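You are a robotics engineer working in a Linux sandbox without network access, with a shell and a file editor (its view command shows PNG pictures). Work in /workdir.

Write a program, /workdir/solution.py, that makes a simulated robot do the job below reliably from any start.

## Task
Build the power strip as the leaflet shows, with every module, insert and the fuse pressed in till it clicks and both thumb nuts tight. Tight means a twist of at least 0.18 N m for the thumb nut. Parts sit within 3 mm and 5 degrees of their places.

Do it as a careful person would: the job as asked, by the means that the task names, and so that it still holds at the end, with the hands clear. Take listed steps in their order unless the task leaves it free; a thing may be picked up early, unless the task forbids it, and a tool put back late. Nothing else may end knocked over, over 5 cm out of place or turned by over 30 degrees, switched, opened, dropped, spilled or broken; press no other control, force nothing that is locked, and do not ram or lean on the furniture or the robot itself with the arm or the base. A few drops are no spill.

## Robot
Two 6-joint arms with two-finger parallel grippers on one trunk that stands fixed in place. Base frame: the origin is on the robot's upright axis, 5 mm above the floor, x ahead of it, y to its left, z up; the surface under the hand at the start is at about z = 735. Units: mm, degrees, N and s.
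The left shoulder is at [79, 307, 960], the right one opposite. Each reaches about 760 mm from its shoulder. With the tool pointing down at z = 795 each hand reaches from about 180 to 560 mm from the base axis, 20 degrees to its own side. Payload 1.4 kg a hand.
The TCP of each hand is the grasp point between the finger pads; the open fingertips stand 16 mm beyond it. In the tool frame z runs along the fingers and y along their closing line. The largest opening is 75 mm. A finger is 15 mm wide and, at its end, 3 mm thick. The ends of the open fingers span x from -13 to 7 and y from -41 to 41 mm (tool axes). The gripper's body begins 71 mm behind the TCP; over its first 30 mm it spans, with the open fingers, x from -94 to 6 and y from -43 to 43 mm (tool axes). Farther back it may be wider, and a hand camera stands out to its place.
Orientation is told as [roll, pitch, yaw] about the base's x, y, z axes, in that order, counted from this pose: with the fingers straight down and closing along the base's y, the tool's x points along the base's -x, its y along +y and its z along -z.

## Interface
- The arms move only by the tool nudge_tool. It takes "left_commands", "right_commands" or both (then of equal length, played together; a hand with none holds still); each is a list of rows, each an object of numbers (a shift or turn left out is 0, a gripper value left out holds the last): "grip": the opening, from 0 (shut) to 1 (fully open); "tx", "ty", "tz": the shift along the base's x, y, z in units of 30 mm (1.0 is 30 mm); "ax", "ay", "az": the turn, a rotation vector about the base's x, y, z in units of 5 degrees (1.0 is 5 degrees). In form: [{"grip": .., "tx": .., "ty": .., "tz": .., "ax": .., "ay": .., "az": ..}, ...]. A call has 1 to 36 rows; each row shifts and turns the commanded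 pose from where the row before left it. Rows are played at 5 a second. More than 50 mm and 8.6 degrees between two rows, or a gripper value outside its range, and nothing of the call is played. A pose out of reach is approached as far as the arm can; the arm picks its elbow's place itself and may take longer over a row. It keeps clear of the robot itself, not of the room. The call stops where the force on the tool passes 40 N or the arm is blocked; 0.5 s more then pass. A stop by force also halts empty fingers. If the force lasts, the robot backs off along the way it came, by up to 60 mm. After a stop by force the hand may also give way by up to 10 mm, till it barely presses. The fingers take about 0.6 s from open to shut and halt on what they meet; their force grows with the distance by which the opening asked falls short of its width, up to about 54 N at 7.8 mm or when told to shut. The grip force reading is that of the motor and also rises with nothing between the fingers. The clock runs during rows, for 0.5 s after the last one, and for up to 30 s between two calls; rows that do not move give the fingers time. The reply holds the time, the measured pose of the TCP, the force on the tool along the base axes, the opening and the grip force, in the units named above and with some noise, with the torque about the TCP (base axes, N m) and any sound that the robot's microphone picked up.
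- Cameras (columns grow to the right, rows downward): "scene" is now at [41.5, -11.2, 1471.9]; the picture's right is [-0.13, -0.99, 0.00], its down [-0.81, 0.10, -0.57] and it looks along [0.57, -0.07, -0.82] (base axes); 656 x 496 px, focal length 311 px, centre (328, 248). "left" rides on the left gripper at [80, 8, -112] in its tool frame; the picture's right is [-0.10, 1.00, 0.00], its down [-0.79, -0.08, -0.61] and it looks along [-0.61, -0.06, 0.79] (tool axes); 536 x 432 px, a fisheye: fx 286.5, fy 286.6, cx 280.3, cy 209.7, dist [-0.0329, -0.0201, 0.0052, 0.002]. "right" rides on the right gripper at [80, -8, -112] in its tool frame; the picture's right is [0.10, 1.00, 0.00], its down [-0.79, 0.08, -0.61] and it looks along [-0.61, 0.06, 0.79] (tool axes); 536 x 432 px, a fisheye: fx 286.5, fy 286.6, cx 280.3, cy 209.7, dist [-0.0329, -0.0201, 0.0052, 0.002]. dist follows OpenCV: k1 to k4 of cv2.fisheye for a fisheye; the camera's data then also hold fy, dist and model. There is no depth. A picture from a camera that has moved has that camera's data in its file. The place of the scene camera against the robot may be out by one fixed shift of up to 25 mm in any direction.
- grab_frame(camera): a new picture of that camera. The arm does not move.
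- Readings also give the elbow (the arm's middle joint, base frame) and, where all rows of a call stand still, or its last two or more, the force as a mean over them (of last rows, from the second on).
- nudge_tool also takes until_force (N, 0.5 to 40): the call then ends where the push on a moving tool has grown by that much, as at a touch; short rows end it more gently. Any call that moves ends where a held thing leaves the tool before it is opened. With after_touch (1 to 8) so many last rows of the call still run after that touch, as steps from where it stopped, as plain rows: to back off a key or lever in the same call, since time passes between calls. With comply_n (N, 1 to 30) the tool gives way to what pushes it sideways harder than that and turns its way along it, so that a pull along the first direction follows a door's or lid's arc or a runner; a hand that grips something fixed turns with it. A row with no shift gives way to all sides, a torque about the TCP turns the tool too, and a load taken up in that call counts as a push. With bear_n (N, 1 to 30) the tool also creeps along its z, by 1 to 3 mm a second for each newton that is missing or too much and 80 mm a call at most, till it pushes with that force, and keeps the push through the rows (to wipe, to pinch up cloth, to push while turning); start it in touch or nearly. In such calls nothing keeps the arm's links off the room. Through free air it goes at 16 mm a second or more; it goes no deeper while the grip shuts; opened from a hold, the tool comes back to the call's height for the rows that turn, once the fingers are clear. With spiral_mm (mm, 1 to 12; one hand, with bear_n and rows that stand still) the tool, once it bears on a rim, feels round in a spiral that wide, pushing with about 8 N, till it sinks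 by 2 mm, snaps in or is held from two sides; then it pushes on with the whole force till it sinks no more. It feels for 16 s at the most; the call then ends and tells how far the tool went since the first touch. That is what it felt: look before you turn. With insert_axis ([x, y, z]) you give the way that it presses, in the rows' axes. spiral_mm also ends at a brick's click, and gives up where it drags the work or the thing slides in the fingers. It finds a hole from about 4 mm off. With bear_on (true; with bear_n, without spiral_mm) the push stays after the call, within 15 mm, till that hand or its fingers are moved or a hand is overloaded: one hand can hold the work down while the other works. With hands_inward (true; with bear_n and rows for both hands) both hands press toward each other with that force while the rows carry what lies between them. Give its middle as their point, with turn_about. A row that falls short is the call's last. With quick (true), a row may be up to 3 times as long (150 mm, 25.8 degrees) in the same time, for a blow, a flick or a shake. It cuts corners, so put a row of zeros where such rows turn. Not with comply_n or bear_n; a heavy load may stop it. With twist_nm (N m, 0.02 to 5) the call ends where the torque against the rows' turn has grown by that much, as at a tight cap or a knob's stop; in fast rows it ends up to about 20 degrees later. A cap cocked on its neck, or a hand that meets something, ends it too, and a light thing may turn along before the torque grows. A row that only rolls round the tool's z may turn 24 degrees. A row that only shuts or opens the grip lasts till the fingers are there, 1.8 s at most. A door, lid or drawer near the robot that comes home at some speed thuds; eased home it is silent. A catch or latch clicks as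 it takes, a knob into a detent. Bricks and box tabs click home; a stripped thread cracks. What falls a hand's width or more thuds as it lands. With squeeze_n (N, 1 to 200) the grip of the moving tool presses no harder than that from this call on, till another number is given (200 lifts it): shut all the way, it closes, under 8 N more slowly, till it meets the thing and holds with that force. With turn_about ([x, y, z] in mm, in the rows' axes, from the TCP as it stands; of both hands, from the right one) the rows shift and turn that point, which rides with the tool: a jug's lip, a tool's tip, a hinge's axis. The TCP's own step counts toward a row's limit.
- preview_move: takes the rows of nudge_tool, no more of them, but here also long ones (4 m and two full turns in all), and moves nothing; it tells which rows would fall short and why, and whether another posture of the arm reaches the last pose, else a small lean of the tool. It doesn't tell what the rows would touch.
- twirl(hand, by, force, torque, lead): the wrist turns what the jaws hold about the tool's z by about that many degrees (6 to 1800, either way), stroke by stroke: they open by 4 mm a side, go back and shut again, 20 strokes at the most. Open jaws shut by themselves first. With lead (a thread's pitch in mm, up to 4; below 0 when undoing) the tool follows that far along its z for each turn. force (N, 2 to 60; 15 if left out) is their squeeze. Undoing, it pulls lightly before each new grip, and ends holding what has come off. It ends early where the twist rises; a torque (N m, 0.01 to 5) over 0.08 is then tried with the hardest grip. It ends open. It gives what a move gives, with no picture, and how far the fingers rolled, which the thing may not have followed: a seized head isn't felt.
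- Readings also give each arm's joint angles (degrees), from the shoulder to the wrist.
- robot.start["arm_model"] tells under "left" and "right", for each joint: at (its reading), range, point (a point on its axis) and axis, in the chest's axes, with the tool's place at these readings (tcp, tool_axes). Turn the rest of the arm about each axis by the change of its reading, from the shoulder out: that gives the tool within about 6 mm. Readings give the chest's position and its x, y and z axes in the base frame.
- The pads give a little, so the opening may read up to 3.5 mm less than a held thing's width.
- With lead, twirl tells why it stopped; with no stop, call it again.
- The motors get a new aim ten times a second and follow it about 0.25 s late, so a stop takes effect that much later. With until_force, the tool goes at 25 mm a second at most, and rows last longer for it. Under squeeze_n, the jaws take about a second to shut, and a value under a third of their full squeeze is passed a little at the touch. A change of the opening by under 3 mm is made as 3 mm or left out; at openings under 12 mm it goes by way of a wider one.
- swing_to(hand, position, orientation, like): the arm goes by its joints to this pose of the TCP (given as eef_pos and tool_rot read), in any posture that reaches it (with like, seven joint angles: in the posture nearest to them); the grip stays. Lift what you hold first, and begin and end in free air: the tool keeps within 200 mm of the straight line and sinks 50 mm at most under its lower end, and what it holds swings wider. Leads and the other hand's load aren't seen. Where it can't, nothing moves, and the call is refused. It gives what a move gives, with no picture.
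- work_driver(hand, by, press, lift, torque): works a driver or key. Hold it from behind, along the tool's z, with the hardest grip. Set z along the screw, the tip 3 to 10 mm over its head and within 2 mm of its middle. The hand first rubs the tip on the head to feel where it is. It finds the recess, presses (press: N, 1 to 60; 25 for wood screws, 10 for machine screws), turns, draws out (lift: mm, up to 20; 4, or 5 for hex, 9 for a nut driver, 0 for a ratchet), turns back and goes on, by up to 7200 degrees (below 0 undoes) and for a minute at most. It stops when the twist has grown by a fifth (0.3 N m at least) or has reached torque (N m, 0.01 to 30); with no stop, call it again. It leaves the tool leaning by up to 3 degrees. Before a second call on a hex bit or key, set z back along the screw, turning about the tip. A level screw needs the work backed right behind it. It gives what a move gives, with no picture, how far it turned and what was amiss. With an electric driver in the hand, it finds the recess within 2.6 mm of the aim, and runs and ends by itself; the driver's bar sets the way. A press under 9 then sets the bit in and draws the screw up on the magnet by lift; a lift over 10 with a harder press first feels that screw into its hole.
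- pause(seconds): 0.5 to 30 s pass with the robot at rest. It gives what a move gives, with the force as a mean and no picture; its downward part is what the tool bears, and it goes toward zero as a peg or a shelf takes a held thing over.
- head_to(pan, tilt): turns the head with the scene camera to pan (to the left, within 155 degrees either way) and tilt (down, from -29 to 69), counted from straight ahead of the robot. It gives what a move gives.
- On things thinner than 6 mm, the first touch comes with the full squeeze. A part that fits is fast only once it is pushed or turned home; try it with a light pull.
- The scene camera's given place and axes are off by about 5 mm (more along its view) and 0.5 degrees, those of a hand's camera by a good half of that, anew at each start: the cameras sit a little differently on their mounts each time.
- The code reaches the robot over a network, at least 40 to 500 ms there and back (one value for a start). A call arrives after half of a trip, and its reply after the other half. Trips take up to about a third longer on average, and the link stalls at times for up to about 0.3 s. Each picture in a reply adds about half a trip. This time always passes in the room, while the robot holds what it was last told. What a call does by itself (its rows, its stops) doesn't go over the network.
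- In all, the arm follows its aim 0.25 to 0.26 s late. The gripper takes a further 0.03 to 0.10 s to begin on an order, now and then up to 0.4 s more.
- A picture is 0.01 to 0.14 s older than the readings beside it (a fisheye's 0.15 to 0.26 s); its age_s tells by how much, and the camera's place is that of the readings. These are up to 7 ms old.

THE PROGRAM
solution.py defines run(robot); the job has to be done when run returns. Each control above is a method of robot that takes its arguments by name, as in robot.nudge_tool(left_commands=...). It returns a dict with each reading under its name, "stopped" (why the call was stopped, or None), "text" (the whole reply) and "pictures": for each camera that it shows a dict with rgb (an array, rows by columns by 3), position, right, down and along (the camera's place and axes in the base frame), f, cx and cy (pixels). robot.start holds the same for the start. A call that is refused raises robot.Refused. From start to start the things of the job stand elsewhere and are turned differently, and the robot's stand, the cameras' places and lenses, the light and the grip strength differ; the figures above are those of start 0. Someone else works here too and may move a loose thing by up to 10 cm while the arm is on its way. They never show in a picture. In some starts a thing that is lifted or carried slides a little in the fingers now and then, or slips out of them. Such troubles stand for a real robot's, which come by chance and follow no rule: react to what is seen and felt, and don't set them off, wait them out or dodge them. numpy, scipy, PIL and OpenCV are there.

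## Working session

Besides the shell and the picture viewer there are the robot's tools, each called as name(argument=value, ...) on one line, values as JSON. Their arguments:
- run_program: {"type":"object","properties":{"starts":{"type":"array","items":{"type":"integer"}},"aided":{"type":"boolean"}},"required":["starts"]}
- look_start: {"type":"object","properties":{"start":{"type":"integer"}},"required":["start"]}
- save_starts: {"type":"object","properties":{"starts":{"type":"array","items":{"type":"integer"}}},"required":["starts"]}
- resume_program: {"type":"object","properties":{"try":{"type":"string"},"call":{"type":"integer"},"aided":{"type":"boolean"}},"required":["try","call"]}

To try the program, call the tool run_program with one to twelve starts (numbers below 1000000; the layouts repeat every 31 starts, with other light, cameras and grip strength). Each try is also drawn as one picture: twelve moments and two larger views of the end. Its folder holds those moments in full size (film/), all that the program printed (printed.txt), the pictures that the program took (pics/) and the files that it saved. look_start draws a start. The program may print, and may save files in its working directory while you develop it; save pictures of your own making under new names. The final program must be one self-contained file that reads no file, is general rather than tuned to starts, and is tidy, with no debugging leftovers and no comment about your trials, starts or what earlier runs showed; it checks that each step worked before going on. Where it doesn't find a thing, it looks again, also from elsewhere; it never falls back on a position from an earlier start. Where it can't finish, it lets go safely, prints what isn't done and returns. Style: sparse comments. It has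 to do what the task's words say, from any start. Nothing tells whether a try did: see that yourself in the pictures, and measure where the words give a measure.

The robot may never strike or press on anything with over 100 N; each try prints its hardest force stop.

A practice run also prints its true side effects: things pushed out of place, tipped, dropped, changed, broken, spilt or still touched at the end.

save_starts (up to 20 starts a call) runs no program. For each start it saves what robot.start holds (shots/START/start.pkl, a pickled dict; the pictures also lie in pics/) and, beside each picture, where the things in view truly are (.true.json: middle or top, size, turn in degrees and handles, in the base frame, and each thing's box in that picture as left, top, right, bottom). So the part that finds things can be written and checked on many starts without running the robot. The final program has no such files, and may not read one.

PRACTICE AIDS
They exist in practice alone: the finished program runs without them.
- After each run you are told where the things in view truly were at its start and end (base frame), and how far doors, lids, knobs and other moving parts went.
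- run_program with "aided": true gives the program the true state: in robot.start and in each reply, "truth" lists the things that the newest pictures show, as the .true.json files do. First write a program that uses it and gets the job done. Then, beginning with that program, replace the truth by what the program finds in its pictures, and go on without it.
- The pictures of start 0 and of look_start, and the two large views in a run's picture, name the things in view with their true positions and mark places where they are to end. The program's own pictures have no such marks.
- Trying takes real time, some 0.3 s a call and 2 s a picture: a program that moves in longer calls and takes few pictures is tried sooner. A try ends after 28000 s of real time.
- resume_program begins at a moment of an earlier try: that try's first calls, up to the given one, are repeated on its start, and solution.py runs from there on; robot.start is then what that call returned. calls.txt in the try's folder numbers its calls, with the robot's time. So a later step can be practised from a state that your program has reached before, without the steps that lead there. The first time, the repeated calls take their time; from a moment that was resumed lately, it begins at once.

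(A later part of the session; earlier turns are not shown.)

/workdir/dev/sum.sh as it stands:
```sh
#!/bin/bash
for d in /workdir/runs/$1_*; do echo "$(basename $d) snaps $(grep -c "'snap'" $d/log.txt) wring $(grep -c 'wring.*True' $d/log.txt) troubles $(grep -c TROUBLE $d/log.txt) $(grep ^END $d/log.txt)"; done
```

run_program(starts=[274,246,247,248,249,250,251,252,253,254,255,256])

```text
start 274: the program ran to its end; ended at 2216 s after 883 calls; force stops 0; side effects: none; picture: runs/072_start274/film.png
truly, at the start (base frame, mm): module channel middle [383.0, 286.0, 763.0], turned -75.0 degrees; end block middle [216.0, 578.0, 750.0], turned 37.0 degrees; end block middle [272.0, -33.0, 750.0], turned -99.0 degrees; strip cover middle [282.0, 248.0, 746.0], turned -70.0 degrees; fuse module middle [219.0, 125.0, 754.0], turned 119.0 degrees; mains module middle [412.0, 514.0, 754.0], turned -79.0 degrees; mains module middle [389.0, 1.0, 754.0], turned -19.0 degrees; mains module middle [509.0, 183.0, 754.0], turned 112.0 degrees; charger module middle [578.0, 621.0, 754.0], turned 124.0 degrees; data module middle [310.0, 570.0, 754.0], turned -68.0 degrees; data insert middle [186.0, 257.0, 743.0], turned 50.0 degrees; data insert middle [198.0, 656.0, 743.0], turned -166.0 degrees; fuse carrier middle [479.0, -84.0, 743.0], turned 4.0 degrees; thumb nut middle [253.0, 57.0, 743.0], turned -62.0 degrees; thumb nut middle [457.0, 327.0, 743.0], turned 163.0 degrees; fuse block middle [362.0, -123.0, 745.0], turned -75.0 degrees
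truly, at the end (base frame, mm): module channel middle [383.0, 286.0, 763.0], turned -74.0 degrees; strip cover middle [383.0, 285.0, 766.0], turned -74.0 degrees; fuse module middle [351.0, 403.0, 760.0], turned -74.0 degrees; mains module middle [364.0, 356.0, 760.0], turned 106.0 degrees; mains module middle [377.0, 309.0, 760.0], turned -75.0 degrees; mains module middle [390.0, 263.0, 760.0], turned 105.0 degrees; charger module middle [403.0, 216.0, 760.0], turned -75.0 degrees; data module middle [416.0, 169.0, 760.0], turned -75.0 degrees; data insert middle [413.0, 180.0, 777.0], turned 104.0 degrees; data insert middle [419.0, 158.0, 777.0], turned -75.0 degrees; fuse carrier middle [351.0, 403.0, 774.0], turned -41.0 degrees; thumb nut middle [339.0, 444.0, 784.0], turned 128.0 degrees; thumb nut middle [427.0, 128.0, 784.0], turned -1.0 degrees; welcome box left lid wing middle [458.0, -529.0, 737.0], turned to 0.0 degrees (shut 90.0, open 0.0); visiting cards middle [418.0, -315.0, 745.0], turned 21.0 degrees; welcome box left back ear middle [475.0, -632.0, 737.0], turned to 0.0 degrees (shut 90.0, open 0.0)
truly, parts that move: welcome box left lid wing turns from 90 (shut) to 0 (open) degrees: 0 at the start, 0 to 0 on the way, 0 at the end; welcome box left back ear turns from 90 (shut) to 0 (open) degrees: 0 at the start, 0 to 0 on the way, 0 at the end
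blue insert: the left arm stopped short: ["row 6 (row 6: the arm would meet the robot's body; short by 11.0 mm and 1.0 degrees)"]
cover: the cover lies otherwise than planned
nut: the nut isn't where it should be

start 246: the program ran to its end; ended at 2516 s after 866 calls; force stops 0; side effects: none; picture: runs/072_start246/film.png
truly, at the start (base frame, mm): module channel middle [522.0, 61.0, 764.0], turned -94.0 degrees; end block middle [431.0, 299.0, 750.0], turned 155.0 degrees; end block middle [601.0, -180.0, 750.0], turned 156.0 degrees; strip cover middle [392.0, 53.0, 746.0], turned -84.0 degrees; fuse module middle [340.0, -363.0, 754.0], turned 178.0 degrees; mains module middle [620.0, 408.0, 754.0], turned -81.0 degrees; mains module middle [332.0, -231.0, 754.0], turned 88.0 degrees; mains module middle [566.0, -335.0, 754.0], turned 107.0 degrees; charger module middle [403.0, 428.0, 754.0], turned 67.0 degrees; data module middle [279.0, 119.0, 754.0], turned 87.0 degrees; data insert middle [305.0, 277.0, 742.0], turned -39.0 degrees; data insert middle [301.0, 339.0, 742.0], turned 175.0 degrees; fuse carrier middle [473.0, -199.0, 743.0], turned -131.0 degrees; thumb nut middle [598.0, 319.0, 743.0], turned 29.0 degrees; thumb nut middle [318.0, -78.0, 743.0], turned -75.0 degrees; fuse block middle [406.0, -301.0, 745.0], turned -83.0 degrees
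truly, at the end (base frame, mm): module channel middle [521.0, 61.0, 764.0], turned -94.0 degrees; end block middle [509.0, -108.0, 757.0], turned -94.0 degrees; strip cover middle [520.0, 61.0, 767.0], turned -94.0 degrees; fuse module middle [529.0, 187.0, 760.0], turned 86.0 degrees; mains module middle [526.0, 137.0, 760.0], turned -94.0 degrees; mains module middle [522.0, 86.0, 760.0], turned 86.0 degrees; mains module middle [519.0, 36.0, 760.0], turned -94.0 degrees; charger module middle [516.0, -14.0, 760.0], turned -94.0 degrees; data module middle [512.0, -64.0, 760.0], turned -94.0 degrees; data insert middle [513.0, -53.0, 777.0], turned -95.0 degrees; data insert middle [511.0, -76.0, 777.0], turned -95.0 degrees; fuse carrier middle [529.0, 187.0, 775.0], turned -112.0 degrees; thumb nut middle [509.0, -109.0, 786.0], turned 2.0 degrees; thumb nut middle [532.0, 231.0, 786.0], turned 49.0 degrees; visiting cards middle [436.0, -499.0, 745.0], turned 13.0 degrees; fuse block middle [406.0, -301.0, 745.0], turned -83.0 degrees

start 247: the program ran to its end; ended at 2433 s after 977 calls; force stops 0; side effects: none; picture: runs/072_start247/film.png
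truly, at the start (base frame, mm): module channel middle [505.0, -8.0, 765.0], turned -123.0 degrees; end block middle [510.0, 361.0, 754.0], turned -94.0 degrees; end block middle [387.0, -308.0, 754.0], turned -152.0 degrees; strip cover middle [360.0, 33.0, 749.0], turned -100.0 degrees; fuse module middle [264.0, -189.0, 757.0], turned -94.0 degrees; mains module middle [363.0, 416.0, 757.0], turned 25.0 degrees; mains module middle [486.0, -292.0, 757.0], turned -100.0 degrees; mains module middle [299.0, -430.0, 757.0], turned 28.0 degrees; charger module middle [660.0, 307.0, 757.0], turned -121.0 degrees; data module middle [493.0, 296.0, 757.0], turned -15.0 degrees; data insert middle [432.0, 328.0, 747.0], turned 36.0 degrees; data insert middle [297.0, 93.0, 747.0], turned 112.0 degrees; fuse carrier middle [372.0, -375.0, 747.0], turned -112.0 degrees; thumb nut middle [614.0, 184.0, 747.0], turned -54.0 degrees; thumb nut middle [487.0, -232.0, 747.0], turned -99.0 degrees; fuse block middle [288.0, -314.0, 749.0], turned -101.0 degrees
truly, at the end (base frame, mm): module channel middle [485.0, 2.0, 765.0], turned -113.0 degrees; end block middle [426.0, -136.0, 759.0], turned -113.0 degrees; strip cover middle [484.0, 2.0, 768.0], turned -113.0 degrees; fuse module middle [529.0, 105.0, 762.0], turned -113.0 degrees; mains module middle [511.0, 64.0, 762.0], turned -113.0 degrees; mains module middle [494.0, 23.0, 762.0], turned -113.0 degrees; mains module middle [476.0, -18.0, 762.0], turned 67.0 degrees; charger module middle [459.0, -59.0, 762.0], turned -113.0 degrees; data module middle [441.0, -100.0, 762.0], turned -114.0 degrees; data insert middle [445.0, -91.0, 778.0], turned 66.0 degrees; data insert middle [437.0, -110.0, 778.0], turned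 66.0 degrees; fuse carrier middle [529.0, 105.0, 775.0], turned -139.0 degrees; thumb nut middle [544.0, 141.0, 785.0], turned -66.0 degrees; thumb nut middle [426.0, -136.0, 785.0], turned 11.0 degrees; visiting cards middle [254.0, -512.0, 749.0], turned -5.0 degrees; paper clips middle [386.0, -543.0, 750.0], turned -21.0 degrees
white module: the white module isn't where it should be
cover: the cover doesn't sit in its place

start 248: the program ran to its end; ended at 3193 s after 1396 calls; force stops 0; side effects: none; picture: runs/072_start248/film.png
truly, at the start (base frame, mm): module channel middle [518.0, -61.0, 763.0], turned 81.0 degrees; end block middle [716.0, 186.0, 750.0], turned 8.0 degrees; end block middle [457.0, -378.0, 750.0], turned -5.0 degrees; strip cover middle [396.0, -25.0, 745.0], turned 76.0 degrees; fuse module middle [567.0, -393.0, 753.0], turned -158.0 degrees; mains module middle [409.0, 356.0, 753.0], turned -162.0 degrees; mains module middle [437.0, -286.0, 753.0], turned -107.0 degrees; mains module middle [342.0, -509.0, 753.0], turned -78.0 degrees; charger module middle [537.0, 338.0, 753.0], turned -111.0 degrees; data module middle [429.0, 269.0, 753.0], turned 148.0 degrees; data insert middle [297.0, -103.0, 742.0], turned 119.0 degrees; data insert middle [540.0, 207.0, 742.0], turned -115.0 degrees; fuse carrier middle [461.0, -512.0, 743.0], turned -94.0 degrees; thumb nut middle [328.0, 1.0, 742.0], turned -17.0 degrees; thumb nut middle [347.0, -337.0, 742.0], turned -175.0 degrees; fuse block middle [336.0, -416.0, 745.0], turned -99.0 degrees
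truly, at the end (base frame, mm): module channel middle [517.0, -61.0, 763.0], turned 81.0 degrees; end block middle [542.0, 101.0, 756.0], turned 81.0 degrees; end block middle [491.0, -224.0, 756.0], turned -99.0 degrees; strip cover middle [517.0, -62.0, 766.0], turned 81.0 degrees; fuse module middle [498.0, -182.0, 759.0], turned -99.0 degrees; mains module middle [520.0, -37.0, 759.0], turned -99.0 degrees; mains module middle [513.0, -85.0, 759.0], turned -99.0 degrees; mains module middle [505.0, -134.0, 759.0], turned 81.0 degrees; charger module middle [528.0, 11.0, 759.0], turned 81.0 degrees; data module middle [536.0, 60.0, 759.0], turned 81.0 degrees; data insert middle [534.0, 49.0, 776.0], turned 81.0 degrees; data insert middle [537.0, 71.0, 776.0], turned 80.0 degrees; fuse carrier middle [498.0, -182.0, 773.0], turned -110.0 degrees; thumb nut middle [491.0, -224.0, 784.0], turned 3.0 degrees; thumb nut middle [542.0, 102.0, 784.0], turned -24.0 degrees; fuse block middle [336.0, -416.0, 745.0], turned -99.0 degrees
blue insert: the blue insert doesn't find its way in
blue insert: the left arm stopped short: ["row 2 (row 2: the arm can't take that pose from this posture; short by 41.0 mm and 6.0 degrees)"]
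nut: the fingers don't get round the nut
nut: the fingers don't get round the nut
nut: the fingers don't get round the nut
nut: the fingers don't get round the nut
nut: the fingers don't get round the nut

start 249: the program ran to its end; ended at 2338 s after 875 calls; force stops 0; side effects: none; picture: runs/072_start249/film.png
truly, at the start (base frame, mm): module channel middle [499.0, 116.0, 759.0], turned -73.0 degrees; end block middle [413.0, 418.0, 747.0], turned 168.0 degrees; end block middle [400.0, -49.0, 747.0], turned 64.0 degrees; strip cover middle [360.0, 174.0, 742.0], turned 97.0 degrees; fuse module middle [317.0, -140.0, 750.0], turned 131.0 degrees; mains module middle [238.0, 399.0, 750.0], turned 144.0 degrees; mains module middle [495.0, -344.0, 750.0], turned -99.0 degrees; mains module middle [573.0, -253.0, 750.0], turned 111.0 degrees; charger module middle [365.0, 505.0, 750.0], turned 61.0 degrees; data module middle [239.0, 487.0, 750.0], turned 100.0 degrees; data insert middle [598.0, 550.0, 740.0], turned 88.0 degrees; data insert middle [442.0, 482.0, 740.0], turned 77.0 degrees; fuse carrier middle [455.0, -258.0, 740.0], turned 175.0 degrees; thumb nut middle [215.0, 209.0, 740.0], turned 43.0 degrees; thumb nut middle [312.0, -40.0, 740.0], turned 13.0 degrees; fuse block middle [385.0, -239.0, 742.0], turned -82.0 degrees
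truly, at the end (base frame, mm): module channel middle [498.0, 117.0, 759.0], turned -74.0 degrees; end block middle [541.0, -32.0, 753.0], turned 106.0 degrees; strip cover middle [498.0, 117.0, 762.0], turned 106.0 degrees; fuse module middle [465.0, 227.0, 755.0], turned 106.0 degrees; mains module middle [504.0, 95.0, 756.0], turned 107.0 degrees; mains module middle [491.0, 139.0, 755.0], turned -74.0 degrees; mains module middle [478.0, 183.0, 755.0], turned 106.0 degrees; charger module middle [517.0, 51.0, 756.0], turned -74.0 degrees; data module middle [530.0, 7.0, 755.0], turned -74.0 degrees; data insert middle [527.0, 17.0, 771.0], turned -74.0 degrees; data insert middle [533.0, -3.0, 771.0], turned -74.0 degrees; fuse carrier middle [465.0, 227.0, 769.0], turned -122.0 degrees; thumb nut middle [542.0, -32.0, 779.0], turned 88.0 degrees; thumb nut middle [454.0, 266.0, 779.0], turned 127.0 degrees; visiting cards middle [416.0, -437.0, 761.0], turned 14.0 degrees; welcome box left lid wing middle [429.0, -653.0, 734.0], turned to 0.0 degrees (shut 90.0, open 0.0)
truly, parts that move: welcome box left lid wing turns from 90 (shut) to 0 (open) degrees: 0 at the start, 0 to 0 on the way, 0 at the end
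white module: the right arm stopped short: stopped in row 16 (right hand): the held thing left the tool; the commanded pose is now the measured one

start 250: the program ran to its end; ended at 1346 s after 353 calls; force stops 0; side effects: none; picture: runs/072_start250/film.png
truly, at the start (base frame, mm): module channel middle [435.0, -65.0, 763.0], turned -92.0 degrees; end block middle [237.0, -70.0, 750.0], turned -121.0 degrees; end block middle [520.0, -215.0, 750.0], turned 8.0 degrees; strip cover middle [334.0, -71.0, 745.0], turned -92.0 degrees; fuse module middle [379.0, -460.0, 753.0], turned 89.0 degrees; mains module middle [416.0, 206.0, 753.0], turned 113.0 degrees; mains module middle [381.0, -365.0, 753.0], turned -127.0 degrees; mains module middle [574.0, -387.0, 753.0], turned -44.0 degrees; charger module middle [498.0, 366.0, 753.0], turned 141.0 degrees; data module middle [389.0, 335.0, 753.0], turned -58.0 degrees; data insert middle [520.0, 107.0, 741.0], turned -79.0 degrees; data insert middle [601.0, 238.0, 741.0], turned 22.0 degrees; fuse carrier middle [239.0, -279.0, 742.0], turned 123.0 degrees; thumb nut middle [513.0, -74.0, 741.0], turned 145.0 degrees; thumb nut middle [250.0, -221.0, 741.0], turned -104.0 degrees; fuse block middle [287.0, -398.0, 744.0], turned -93.0 degrees
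truly, at the end (base frame, mm): module channel middle [404.0, -62.0, 763.0], turned -72.0 degrees; end block middle [237.0, -70.0, 750.0], turned -121.0 degrees; end block middle [520.0, -215.0, 750.0], turned 8.0 degrees; strip cover middle [302.0, -76.0, 745.0], turned -82.0 degrees; fuse module middle [365.0, 62.0, 761.0], turned -72.0 degrees; mains module middle [416.0, 206.0, 753.0], turned 113.0 degrees; mains module middle [381.0, -365.0, 753.0], turned -127.0 degrees; mains module middle [574.0, -387.0, 753.0], turned -44.0 degrees; charger module middle [498.0, 366.0, 753.0], turned 141.0 degrees; data module middle [389.0, 335.0, 753.0], turned -58.0 degrees; data insert middle [520.0, 107.0, 741.0], turned -79.0 degrees; data insert middle [601.0, 238.0, 741.0], turned 22.0 degrees; fuse carrier middle [239.0, -279.0, 742.0], turned 123.0 degrees; thumb nut middle [513.0, -74.0, 741.0], turned 145.0 degrees; thumb nut middle [250.0, -221.0, 741.0], turned -104.0 degrees; fuse block middle [287.0, -398.0, 744.0], turned -93.0 degrees
truly, parts that move: welcome box lid flap turns from 90 (shut) to 0 (open) degrees: 0 at the start, 0 to 0 on the way, 0 at the end
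fuse module: the fuse module doesn't sit in its place
fuse module: the fuse module isn't where it should be
fuse module: the fuse module isn't where it should be
fuse module: the fuse module isn't where it should be
fuse module: the fuse module isn't where it should be
fuse module: the fuse module isn't where it should be
fuse module: the fuse module isn't where it should be

start 251: the program ran to its end; ended at 2559 s after 972 calls; force stops 0; side effects: none; picture: runs/072_start251/film.png
truly, at the start (base frame, mm): 
truly, at the end (base frame, mm):

start 252: the program ran to its end; ended at 2896 s after 1236 calls; force stops 0; side effects: none; picture: runs/072_start252/film.png
truly, at the start (base frame, mm): module channel middle [575.0, 131.0, 766.0], turned -73.0 degrees; end block middle [564.0, 399.0, 754.0], turned 83.0 degrees; end block middle [402.0, -112.0, 754.0], turned 53.0 degrees; strip cover middle [451.0, 100.0, 750.0], turned -82.0 degrees; fuse module middle [794.0, -253.0, 757.0], turned 140.0 degrees; mains module middle [437.0, 325.0, 757.0], turned 178.0 degrees; mains module middle [608.0, -273.0, 757.0], turned 174.0 degrees; mains module middle [646.0, -171.0, 757.0], turned -107.0 degrees; charger module middle [462.0, 432.0, 757.0], turned 149.0 degrees; data module middle [370.0, 143.0, 757.0], turned -115.0 degrees; data insert middle [364.0, 345.0, 747.0], turned 179.0 degrees; data insert middle [626.0, 457.0, 747.0], turned 18.0 degrees; fuse carrier middle [472.0, -191.0, 748.0], turned -10.0 degrees; thumb nut middle [467.0, -131.0, 747.0], turned 167.0 degrees; thumb nut middle [358.0, 274.0, 747.0], turned 35.0 degrees; fuse block middle [507.0, -306.0, 749.0], turned -80.0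 degrees
truly, at the end (base frame, mm): module channel middle [548.0, 120.0, 766.0], turned -88.0 degrees; end block middle [553.0, -31.0, 760.0], turned -88.0 degrees; strip cover middle [548.0, 119.0, 769.0], turned -88.0 degrees; fuse module middle [544.0, 232.0, 762.0], turned -88.0 degrees; mains module middle [545.0, 187.0, 762.0], turned 92.0 degrees; mains module middle [547.0, 142.0, 762.0], turned 92.0 degrees; mains module middle [549.0, 97.0, 762.0], turned -88.0 degrees; charger module middle [550.0, 53.0, 763.0], turned 92.0 degrees; data module middle [552.0, 8.0, 762.0], turned -88.0 degrees; data insert middle [552.0, 18.0, 778.0], turned 92.0 degrees; data insert middle [553.0, -2.0, 778.0], turned -88.0 degrees; fuse carrier middle [544.0, 232.0, 776.0], turned 89.0 degrees; thumb nut middle [554.0, -31.0, 785.0], turned 94.0 degrees; thumb nut middle [542.0, 271.0, 785.0], turned 161.0 degrees; visiting cards middle [546.0, -502.0, 750.0], turned 16.0 degrees; fuse block middle [507.0, -306.0, 749.0], turned -80.0 degrees
blue insert: the blue insert doesn't find its way in

start 253: the program ran to its end; ended at 2183 s after 863 calls; force stops 0; side effects: none; picture: runs/072_start253/film.png
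truly, at the start (base frame, mm): module channel middle [470.0, 6.0, 770.0], turned -106.0 degrees; end block middle [628.0, 205.0, 759.0], turned 176.0 degrees; end block middle [474.0, -218.0, 759.0], turned 55.0 degrees; strip cover middle [363.0, 28.0, 754.0], turned -108.0 degrees; fuse module middle [472.0, -301.0, 761.0], turned -18.0 degrees; mains module middle [543.0, 327.0, 761.0], turned -31.0 degrees; mains module middle [543.0, -159.0, 761.0], turned -125.0 degrees; mains module middle [380.0, -302.0, 761.0], turned -141.0 degrees; charger module middle [463.0, 306.0, 761.0], turned 86.0 degrees; data module middle [502.0, 431.0, 761.0], turned 151.0 degrees; data insert middle [390.0, 252.0, 751.0], turned 0.0 degrees; data insert middle [453.0, 232.0, 751.0], turned 56.0 degrees; fuse carrier middle [262.0, -211.0, 752.0], turned -141.0 degrees; thumb nut middle [323.0, -174.0, 752.0], turned 172.0 degrees; thumb nut middle [278.0, -44.0, 752.0], turned 167.0 degrees; fuse block middle [291.0, -310.0, 754.0], turned -103.0 degrees
truly, at the end (base frame, mm): module channel middle [467.0, 6.0, 770.0], turned -107.0 degrees; end block middle [423.0, -140.0, 764.0], turned 73.0 degrees; strip cover middle [467.0, 5.0, 773.0], turned -107.0 degrees; fuse module middle [500.0, 113.0, 767.0], turned 73.0 degrees; mains module middle [487.0, 70.0, 767.0], turned -107.0 degrees; mains module middle [474.0, 27.0, 767.0], turned -107.0 degrees; mains module middle [461.0, -16.0, 767.0], turned -107.0 degrees; charger module middle [448.0, -59.0, 767.0], turned 73.0 degrees; data module middle [435.0, -102.0, 767.0], turned -107.0 degrees; data insert middle [438.0, -92.0, 783.0], turned 73.0 degrees; data insert middle [432.0, -112.0, 783.0], turned 74.0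 degrees; fuse carrier middle [500.0, 113.0, 780.0], turned 61.0 degrees; thumb nut middle [423.0, -139.0, 790.0], turned -145.0 degrees; thumb nut middle [512.0, 151.0, 790.0], turned -18.0 degrees; visiting cards middle [252.0, -506.0, 754.0], turned -7.0 degrees; paper clips middle [382.0, -541.0, 754.0], turned -23.0 degrees
end block: the left arm stopped short: stopped in row 5 (left hand): the held thing left the tool; the commanded pose is now the measured one
yellow insert: the fingers missed the yellow insert
cover: the right arm stopped short: stopped in row 10 (right hand): the held thing left the tool; the commanded pose is now the measured one

start 254: the program ran to its end; ended at 1323 s after 463 calls; force stops 0; side effects: none; picture: runs/072_start254/film.png
truly, at the start (base frame, mm): module channel middle [455.0, 3.0, 760.0], turned -95.0 degrees; end block middle [461.0, 231.0, 749.0], turned -178.0 degrees; end block middle [471.0, -257.0, 749.0], turned 101.0 degrees; strip cover middle [313.0, -63.0, 744.0], turned -90.0 degrees; fuse module middle [238.0, -37.0, 751.0], turned 172.0 degrees; mains module middle [372.0, 334.0, 751.0], turned -58.0 degrees; mains module middle [458.0, -348.0, 751.0], turned -47.0 degrees; mains module middle [379.0, -459.0, 751.0], turned -20.0 degrees; charger module middle [293.0, 295.0, 751.0], turned -176.0 degrees; data module middle [701.0, 297.0, 751.0], turned -152.0 degrees; data insert middle [446.0, 350.0, 741.0], turned 161.0 degrees; data insert middle [393.0, 219.0, 741.0], turned 11.0 degrees; fuse carrier middle [633.0, -366.0, 742.0], turned -109.0 degrees; thumb nut middle [256.0, -128.0, 741.0], turned -97.0 degrees; thumb nut middle [335.0, 223.0, 741.0], turned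 22.0 degrees; fuse block middle [337.0, -346.0, 744.0], turned -89.0 degrees
truly, at the end (base frame, mm): module channel middle [455.0, 3.0, 760.0], turned -95.0 degrees; end block middle [468.0, 156.0, 754.0], turned -95.0 degrees; end block middle [442.0, -149.0, 754.0], turned -94.0 degrees; strip cover middle [313.0, -63.0, 744.0], turned -90.0 degrees; fuse module middle [464.0, 116.0, 757.0], turned 85.0 degrees; mains module middle [461.0, 71.0, 757.0], turned -95.0 degrees; mains module middle [457.0, 26.0, 757.0], turned 85.0 degrees; mains module middle [453.0, -20.0, 758.0], turned 85.0 degrees; charger module middle [449.0, -64.0, 758.0], turned -95.0 degrees; data module middle [445.0, -110.0, 757.0], turned -95.0 degrees; data insert middle [446.0, -100.0, 773.0], turned -95.0 degrees; data insert middle [444.0, -120.0, 773.0], turned -93.0 degrees; fuse carrier middle [464.0, 116.0, 770.0], turned -98.0 degrees; thumb nut middle [256.0, -128.0, 741.0], turned -97.0 degrees; thumb nut middle [335.0, 223.0, 741.0], turned 22.0 degrees; visiting cards middle [346.0, -545.0, 761.0], turned 7.0 degrees
cover: no hand can reach the cover
cover: no hand can reach the cover
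cover: no hand can reach the cover
cover: no hand can reach the cover
cover: no hand can reach the cover
cover: no hand can reach the cover
cover: no hand can reach the cover

start 255: the program ran to its end; ended at 2589 s after 1062 calls; force stops 0; side effects: none; picture: runs/072_start255/film.png
truly, at the start (base frame, mm): module channel middle [489.0, -141.0, 770.0], turned -108.0 degrees; end block middle [590.0, 136.0, 758.0], turned -40.0 degrees; end block middle [174.0, -465.0, 758.0], turned 168.0 degrees; strip cover middle [328.0, -194.0, 754.0], turned 77.0 degrees; fuse module middle [332.0, -550.0, 761.0], turned -30.0 degrees; mains module middle [406.0, 295.0, 761.0], turned -98.0 degrees; mains module middle [389.0, -467.0, 761.0], turned -88.0 degrees; mains module middle [208.0, -358.0, 761.0], turned -82.0 degrees; charger module middle [508.0, 138.0, 761.0], turned 11.0 degrees; data module middle [550.0, 294.0, 761.0], turned -92.0 degrees; data insert middle [654.0, 218.0, 751.0], turned -96.0 degrees; data insert middle [697.0, 120.0, 751.0], turned 99.0 degrees; fuse carrier middle [366.0, -396.0, 752.0], turned -85.0 degrees; thumb nut middle [213.0, -275.0, 751.0], turned 104.0 degrees; thumb nut middle [466.0, -360.0, 751.0], turned 3.0 degrees; fuse block middle [250.0, -442.0, 753.0], turned -101.0 degrees
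truly, at the end (base frame, mm): module channel middle [487.0, -141.0, 770.0], turned -110.0 degrees; end block middle [436.0, -282.0, 764.0], turned 70.0 degrees; strip cover middle [487.0, -141.0, 773.0], turned 70.0 degrees; fuse module middle [525.0, -37.0, 766.0], turned 70.0 degrees; mains module middle [510.0, -79.0, 767.0], turned -110.0 degrees; mains module middle [495.0, -120.0, 766.0], turned 70.0 degrees; mains module middle [480.0, -162.0, 766.0], turned -110.0 degrees; charger module middle [465.0, -204.0, 766.0], turned 70.0 degrees; data module middle [450.0, -246.0, 766.0], turned -111.0 degrees; data insert middle [453.0, -236.0, 782.0], turned -112.0 degrees; data insert middle [446.0, -255.0, 782.0], turned -110.0 degrees; fuse carrier middle [525.0, -37.0, 779.0], turned 156.0 degrees; thumb nut middle [436.0, -282.0, 789.0], turned 43.0 degrees; thumb nut middle [538.0, 0.0, 789.0], turned -95.0 degrees; fuse block middle [250.0, -442.0, 753.0], turned -101.0 degrees; visiting cards middle [216.0, -639.0, 754.0], turned -5.0 degrees

start 256: the program ran to its end; ended at 2327 s after 867 calls; force stops 0; side effects: none; picture: runs/072_start256/film.png
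truly, at the start (base frame, mm): module channel middle [478.0, -58.0, 760.0], turned -97.0 degrees; end block middle [355.0, 165.0, 747.0], turned 148.0 degrees; end block middle [323.0, -468.0, 747.0], turned -167.0 degrees; strip cover middle [344.0, -76.0, 742.0], turned -96.0 degrees; fuse module middle [622.0, -349.0, 750.0], turned 170.0 degrees; mains module middle [514.0, 246.0, 750.0], turned -15.0 degrees; mains module middle [492.0, -505.0, 750.0], turned 178.0 degrees; mains module middle [627.0, -424.0, 750.0], turned 121.0 degrees; charger module middle [332.0, 384.0, 750.0], turned -54.0 degrees; data module middle [572.0, 7.0, 750.0], turned -138.0 degrees; data insert middle [287.0, 4.0, 739.0], turned 44.0 degrees; data insert middle [631.0, 212.0, 739.0], turned 118.0 degrees; fuse carrier middle [504.0, -330.0, 740.0], turned -49.0 degrees; thumb nut middle [552.0, -163.0, 739.0], turned -49.0 degrees; thumb nut middle [406.0, -89.0, 739.0], turned -101.0 degrees; fuse block middle [294.0, -398.0, 742.0], turned -97.0 degrees
truly, at the end (base frame, mm): module channel middle [477.0, -58.0, 760.0], turned -98.0 degrees; end block middle [454.0, -222.0, 753.0], turned 82.0 degrees; strip cover middle [477.0, -59.0, 763.0], turned -98.0 degrees; fuse module middle [493.0, 63.0, 756.0], turned -98.0 degrees; mains module middle [487.0, 15.0, 756.0], turned -98.0 degrees; mains module middle [480.0, -34.0, 756.0], turned -98.0 degrees; mains module middle [473.0, -82.0, 756.0], turned -98.0 degrees; charger module middle [467.0, -131.0, 756.0], turned -98.0 degrees; data module middle [460.0, -179.0, 756.0], turned -97.0 degrees; data insert middle [461.0, -168.0, 773.0], turned -98.0 degrees; data insert middle [459.0, -190.0, 773.0], turned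 -97.0 degrees; fuse carrier middle [493.0, 63.0, 770.0], turned 146.0 degrees; thumb nut middle [454.0, -222.0, 781.0], turned 47.0 degrees; thumb nut middle [499.0, 106.0, 781.0], turned 108.0 degrees; fuse block middle [294.0, -398.0, 742.0], turned -97.0 degrees; visiting cards middle [275.0, -597.0, 742.0], turned -1.0 degrees
end block: the end block isn't where it should be
```

```bash
cd /workdir && dev/sum.sh 072; cat runs/072_start250/printed.txt | head -20; python3 dev/lg.py 072_250 | head -90 | cut -c1-220
```

```text
072_start246 snaps 9 wring 3 troubles 0 END 866 3816s undone []
072_start247 snaps 9 wring 3 troubles 2 END 977 3901s undone []
072_start248 snaps 9 wring 3 troubles 7 END 1396 5216s undone []
072_start249 snaps 9 wring 3 troubles 1 END 875 3598s undone []
072_start250 snaps 0 wring 0 troubles 12 END 353 2079s undone [fuse module white module red module white module charger data module end block end block fuse blue insert yellow insert cover nut nut]
072_start251 snaps 9 wring 3 troubles 1 END 972 4051s undone []
072_start252 snaps 9 wring 3 troubles 1 END 1236 4807s undone []
072_start253 snaps 9 wring 3 troubles 3 END 863 3431s undone []
072_start254 snaps 9 wring 0 troubles 7 END 463 1858s undone [cover nut nut]
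072_start255 snaps 9 wring 3 troubles 2 END 1062 4426s undone []
072_start256 snaps 9 wring 3 troubles 1 END 867 3606s undone []
072_start274 snaps 9 wring 3 troubles 6 END 883 3392s undone []
fuse module: the fuse module doesn't sit in its place
fuse module: the fuse module isn't where it should be
fuse module: the fuse module isn't where it should be
fuse module: the fuse module isn't where it should be
fuse module: the fuse module isn't where it should be
fuse module: the fuse module isn't where it should be
fuse module: the fuse module isn't where it should be
 @6 cha .83 170 [11.2 -1.4 -8.6] @6 lea .89 182 [-.5 -.5 14.9] @9 cha .96 910 [-15.6 -27 -11.3] @13 cha .92 1262 [-1.9 -4.2 .4] @33 cha .95 1133 [-26.1 9.5 -13] 57 seek cover 62 seek fuse 64 seek white 77 seek white surv
== 101 survey 517s
101 take fuse right at [373 -462 731] w 48.6 lean 18 -> 18 [435 63.8 738] final 6.3 s1[-.4 -.7 0] gap 48.1 [.2 -.7 .2] @111 cha .96 490 [-3.1 -.1 1.8] s2[.4 0 -.8] 116L[.5 -.5 13.1] F10[.2 -.6 7.3] F13[-.3 -1.2 6.7] F16[
TROUBLE 132 the fuse doesn't sit in its place 132 recover s1[.3 0 -1] @159 cha .71 501 [-10.8 8.8 7.8] 159 draw_channel (20) True [406 -61.6] s2[1.5 .9 20.4] 172 draw_channel (13) True [400 -62.2]
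172 take fuse left at [436 63.9 738] w 48.7 lean 0 -> 0 [360 61.4 738] final 5.3 @174 cha .71 481 [-.4 .6 .2] @174 fus .30 41 BAD @174 fus .30 41 BAD
TROUBLE 174 the fuse isn't where it should be 174 recover 181 seek fuse @187 cha .74 325 [.2 -.8 -.4] @193 cha .60 168 BAD !call 204 nudge_tool {'right hand out of reach, approached as far as the arm can': "row 30 (row 3
TROUBLE 205 the right arm stopped short: ["row 30 (row 30: the arm would meet the robot's body; short by 22 mm and 3 degrees)"]
205 take fuse left at [179 60.5 757] w 48.6 lean -24 -> -24 [515 208 757] stage 23.5 @210 fus .28 24 BAD @210 fus .35 34 BAD
TROUBLE 210 the fuse isn't where it should be 210 recover 217 seek fuse @227 cha .54 38 BAD !call 238 nudge_tool {'right hand out of reach, approached as far as the arm can': "row 29 (row 29: the arm would meet the robot
TROUBLE 239 the right arm stopped short: ["row 29 (row 29: the arm would meet the robot's body; short by 13 mm and 2 degrees)"]
239 take fuse left at [179 61.6 757] w 48.6 lean -36 -> -36 [515 208 757] stage 24 @244 fus .28 25 BAD @244 fus .55 47 BAD
TROUBLE 244 the fuse isn't where it should be 244 recover 251 seek fuse @261 cha .68 44 [.2 .6 -.1] !call 272 nudge_tool {'right hand out of reach, approached as far as the arm can': "row 29 (row 29: the arm would meet t
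TROUBLE 273 the right arm stopped short: ["row 29 (row 29: the arm would meet the robot's body; short by 18 mm and 3 degrees)"]
273 take fuse left at [178 62.5 757] w 48.6 lean -24 -> -24 [515 208 757] stage 31.6 @278 fus .28 24 BAD @278 fus .36 35 BAD
TROUBLE 278 the fuse isn't where it should be 278 recover 285 seek fuse @295 cha .62 46 BAD !call 306 nudge_tool {'right hand out of reach, approached as far as the arm can': "row 29 (row 29: the arm would meet the robot
TROUBLE 307 the right arm stopped short: ["row 29 (row 29: the arm would meet the robot's body; short by 16 mm and 2 degrees)"]
307 take fuse left at [179 61.6 757] w 48.6 lean -36 -> -36 [515 208 757] stage 32.1 @312 fus .28 25 BAD @312 fus .31 26 BAD
TROUBLE 312 the fuse isn't where it should be 312 recover 319 seek fuse @329 cha .64 46 BAD !call 340 nudge_tool {'right hand out of reach, approached as far as the arm can': "row 23 (row 23: the arm would meet the robot
TROUBLE 341 the right arm stopped short: ["row 23 (row 23: the arm would meet the robot's body; short by 24 mm and 4 degrees)"]
341 take fuse left at [153 46.9 756] w 38.9 lean -36 -> -36 [529 190 756] stage 41.4 @346 fus .27 27 BAD @346 fus .35 39 BAD
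TROUBLE 346 the fuse isn't where it should be
Traceback (most recent call last):
File "/workdir/dev/built.py", line 2431, in whole if not seat.done: job.persist(job.install,seat,ATTEMPTS); checkpoint(job,seat.kind)
File "/workdir/dev/built.py", line 2068, in persist step(seat)
File "/workdir/dev/built.py", line 2080, in install self.insert(seat)
File "/workdir/dev/built.py", line 2147, in insert part, target = self.fetch(seat.kind, goals, MOST_FORCE if else seat.push)
File "/workdir/dev/built.py", line 1891, in fetch self.take(part, move)
File "/workdir/dev/built.py", line 2364, in g out=f(self,*a,**k)
File "/workdir/dev/built.py", line 1822, in take tool = self.approach(part, arm, move.grasp, move.width + SPARE)
File "/workdir/dev/built.py", line 1813, in approach self.confirm(self.picture(arm), part)
File "/workdir/dev/built.py", line 1769, in confirm raise Trouble(f"the {part.kind} isn't where it should be") built.Trouble: the fuse isn't where it should be 
== 346 end 2071s 346 recover END 353 2079s undone [fuse white red white charger data end block end block fuse blue insert yellow insert cover nut nut]
```

```bash
cd /workdir; awk '/^101 take/,/^ *181/' runs/072_start250/log.txt | head -90 | cut -c1-200
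```

```text
101 take fuse module right at [373.3 -462.6 731.6] w 48.6 lean 18.0 -> 18.0 [435.9 63.8 738.2] final 6.3
     see 104 fuse module 0.99 209 [0.6 -0.6 0.5] 
   106 settle (1) [-0.4 -0.7 -0.0 -0.2 -0.2 0.1]
   108 lift (1)
   108 take (7) gap 48.1 inhand [0.2 -0.0 -0.7 -0.0 0.2 0.0]
     see 111 channel 0.96 490 [-3.1 -0.1 1.8] 
     see 111 fuse module 0.92 129 [0.0 0.2 0.0] 
   114 settle (2) [0.4 0.0 -0.8 -0.2 0.0 -0.2]
     see 115 channel 0.96 526 [0.3 -0.2 0.7] 
     see 115 fuse module 0.92 120 [0.0 0.0 0.0] 
   116 lower (1) [0.5 -0.5 13.1]
   117 press (1) F10 [0.2 -0.6 7.3]
   118 press (1) F13 [-0.3 -1.2 6.7]
   119 press (1) F16 [-1.5 -1.3 6.5]
   120 press (1) F19 [-1.6 -1.3 6.1]
   121 press (1) F22 [-1.8 -2.5 5.7]
   122 press (1) F25 [-3.5 -3.7 3.2]
   123 press (1) F28 [-7.0 -4.3 -5.0]
     see 128 channel 0.85 599 [0.4 0.3 0.4] 
     see 128 fuse module 0.54 58 [0.0 0.0 0.0] BAD
   128 gauge (0) inf
     see 130 channel 0.92 1132 [0.8 -1.0 -0.6] 
     see 130 fuse module 0.34 58 [0.0 0.0 0.0] BAD
   130 gauge (0) inf
     see 132 channel 0.88 1190 [0.0 0.0 -0.0] 
     see 132 fuse module 0.42 75 [0.0 0.0 0.0] BAD
   132 gauge (0) inf
TROUBLE 132 the fuse module doesn't sit in its place
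132 recover
     see 139 channel 0.85 162 [0.1 0.0 -0.0] 
     see 142 channel 0.94 484 [-0.2 -0.5 -0.3] 
   144 settle (1) [0.3 -0.0 -1.0 -0.1 -0.2 0.1]
     see 159 channel 0.71 501 [-10.8 8.8 7.8] 
   159 draw_channel (20) True [406.8 -61.6]
     see 161 channel 0.82 523 [0.5 0.2 0.0] 
   164 settle (2) [1.5 0.9 20.4 0.0 -0.2 -0.1]
     see 172 channel 0.82 458 [1.4 -0.2 -0.2] 
   172 draw_channel (13) True [400.3 -62.2]
172 take fuse module left at [436.0 63.9 738.3] w 48.7 lean -0.0 -> -0.0 [360.9 61.4 738.2] final 5.3
     see 174 channel 0.71 481 [-0.4 0.6 0.2] 
     see 174 fuse module 0.30 41 [0.0 0.0 0.0] BAD
     see 174 fuse module 0.30 41 [0.0 0.0 0.0] BAD
TROUBLE 174 the fuse module isn't where it should be
174 recover
     see 181 channel 0.84 144 [0.3 0.2 -0.2] 
181 seek fuse module
```

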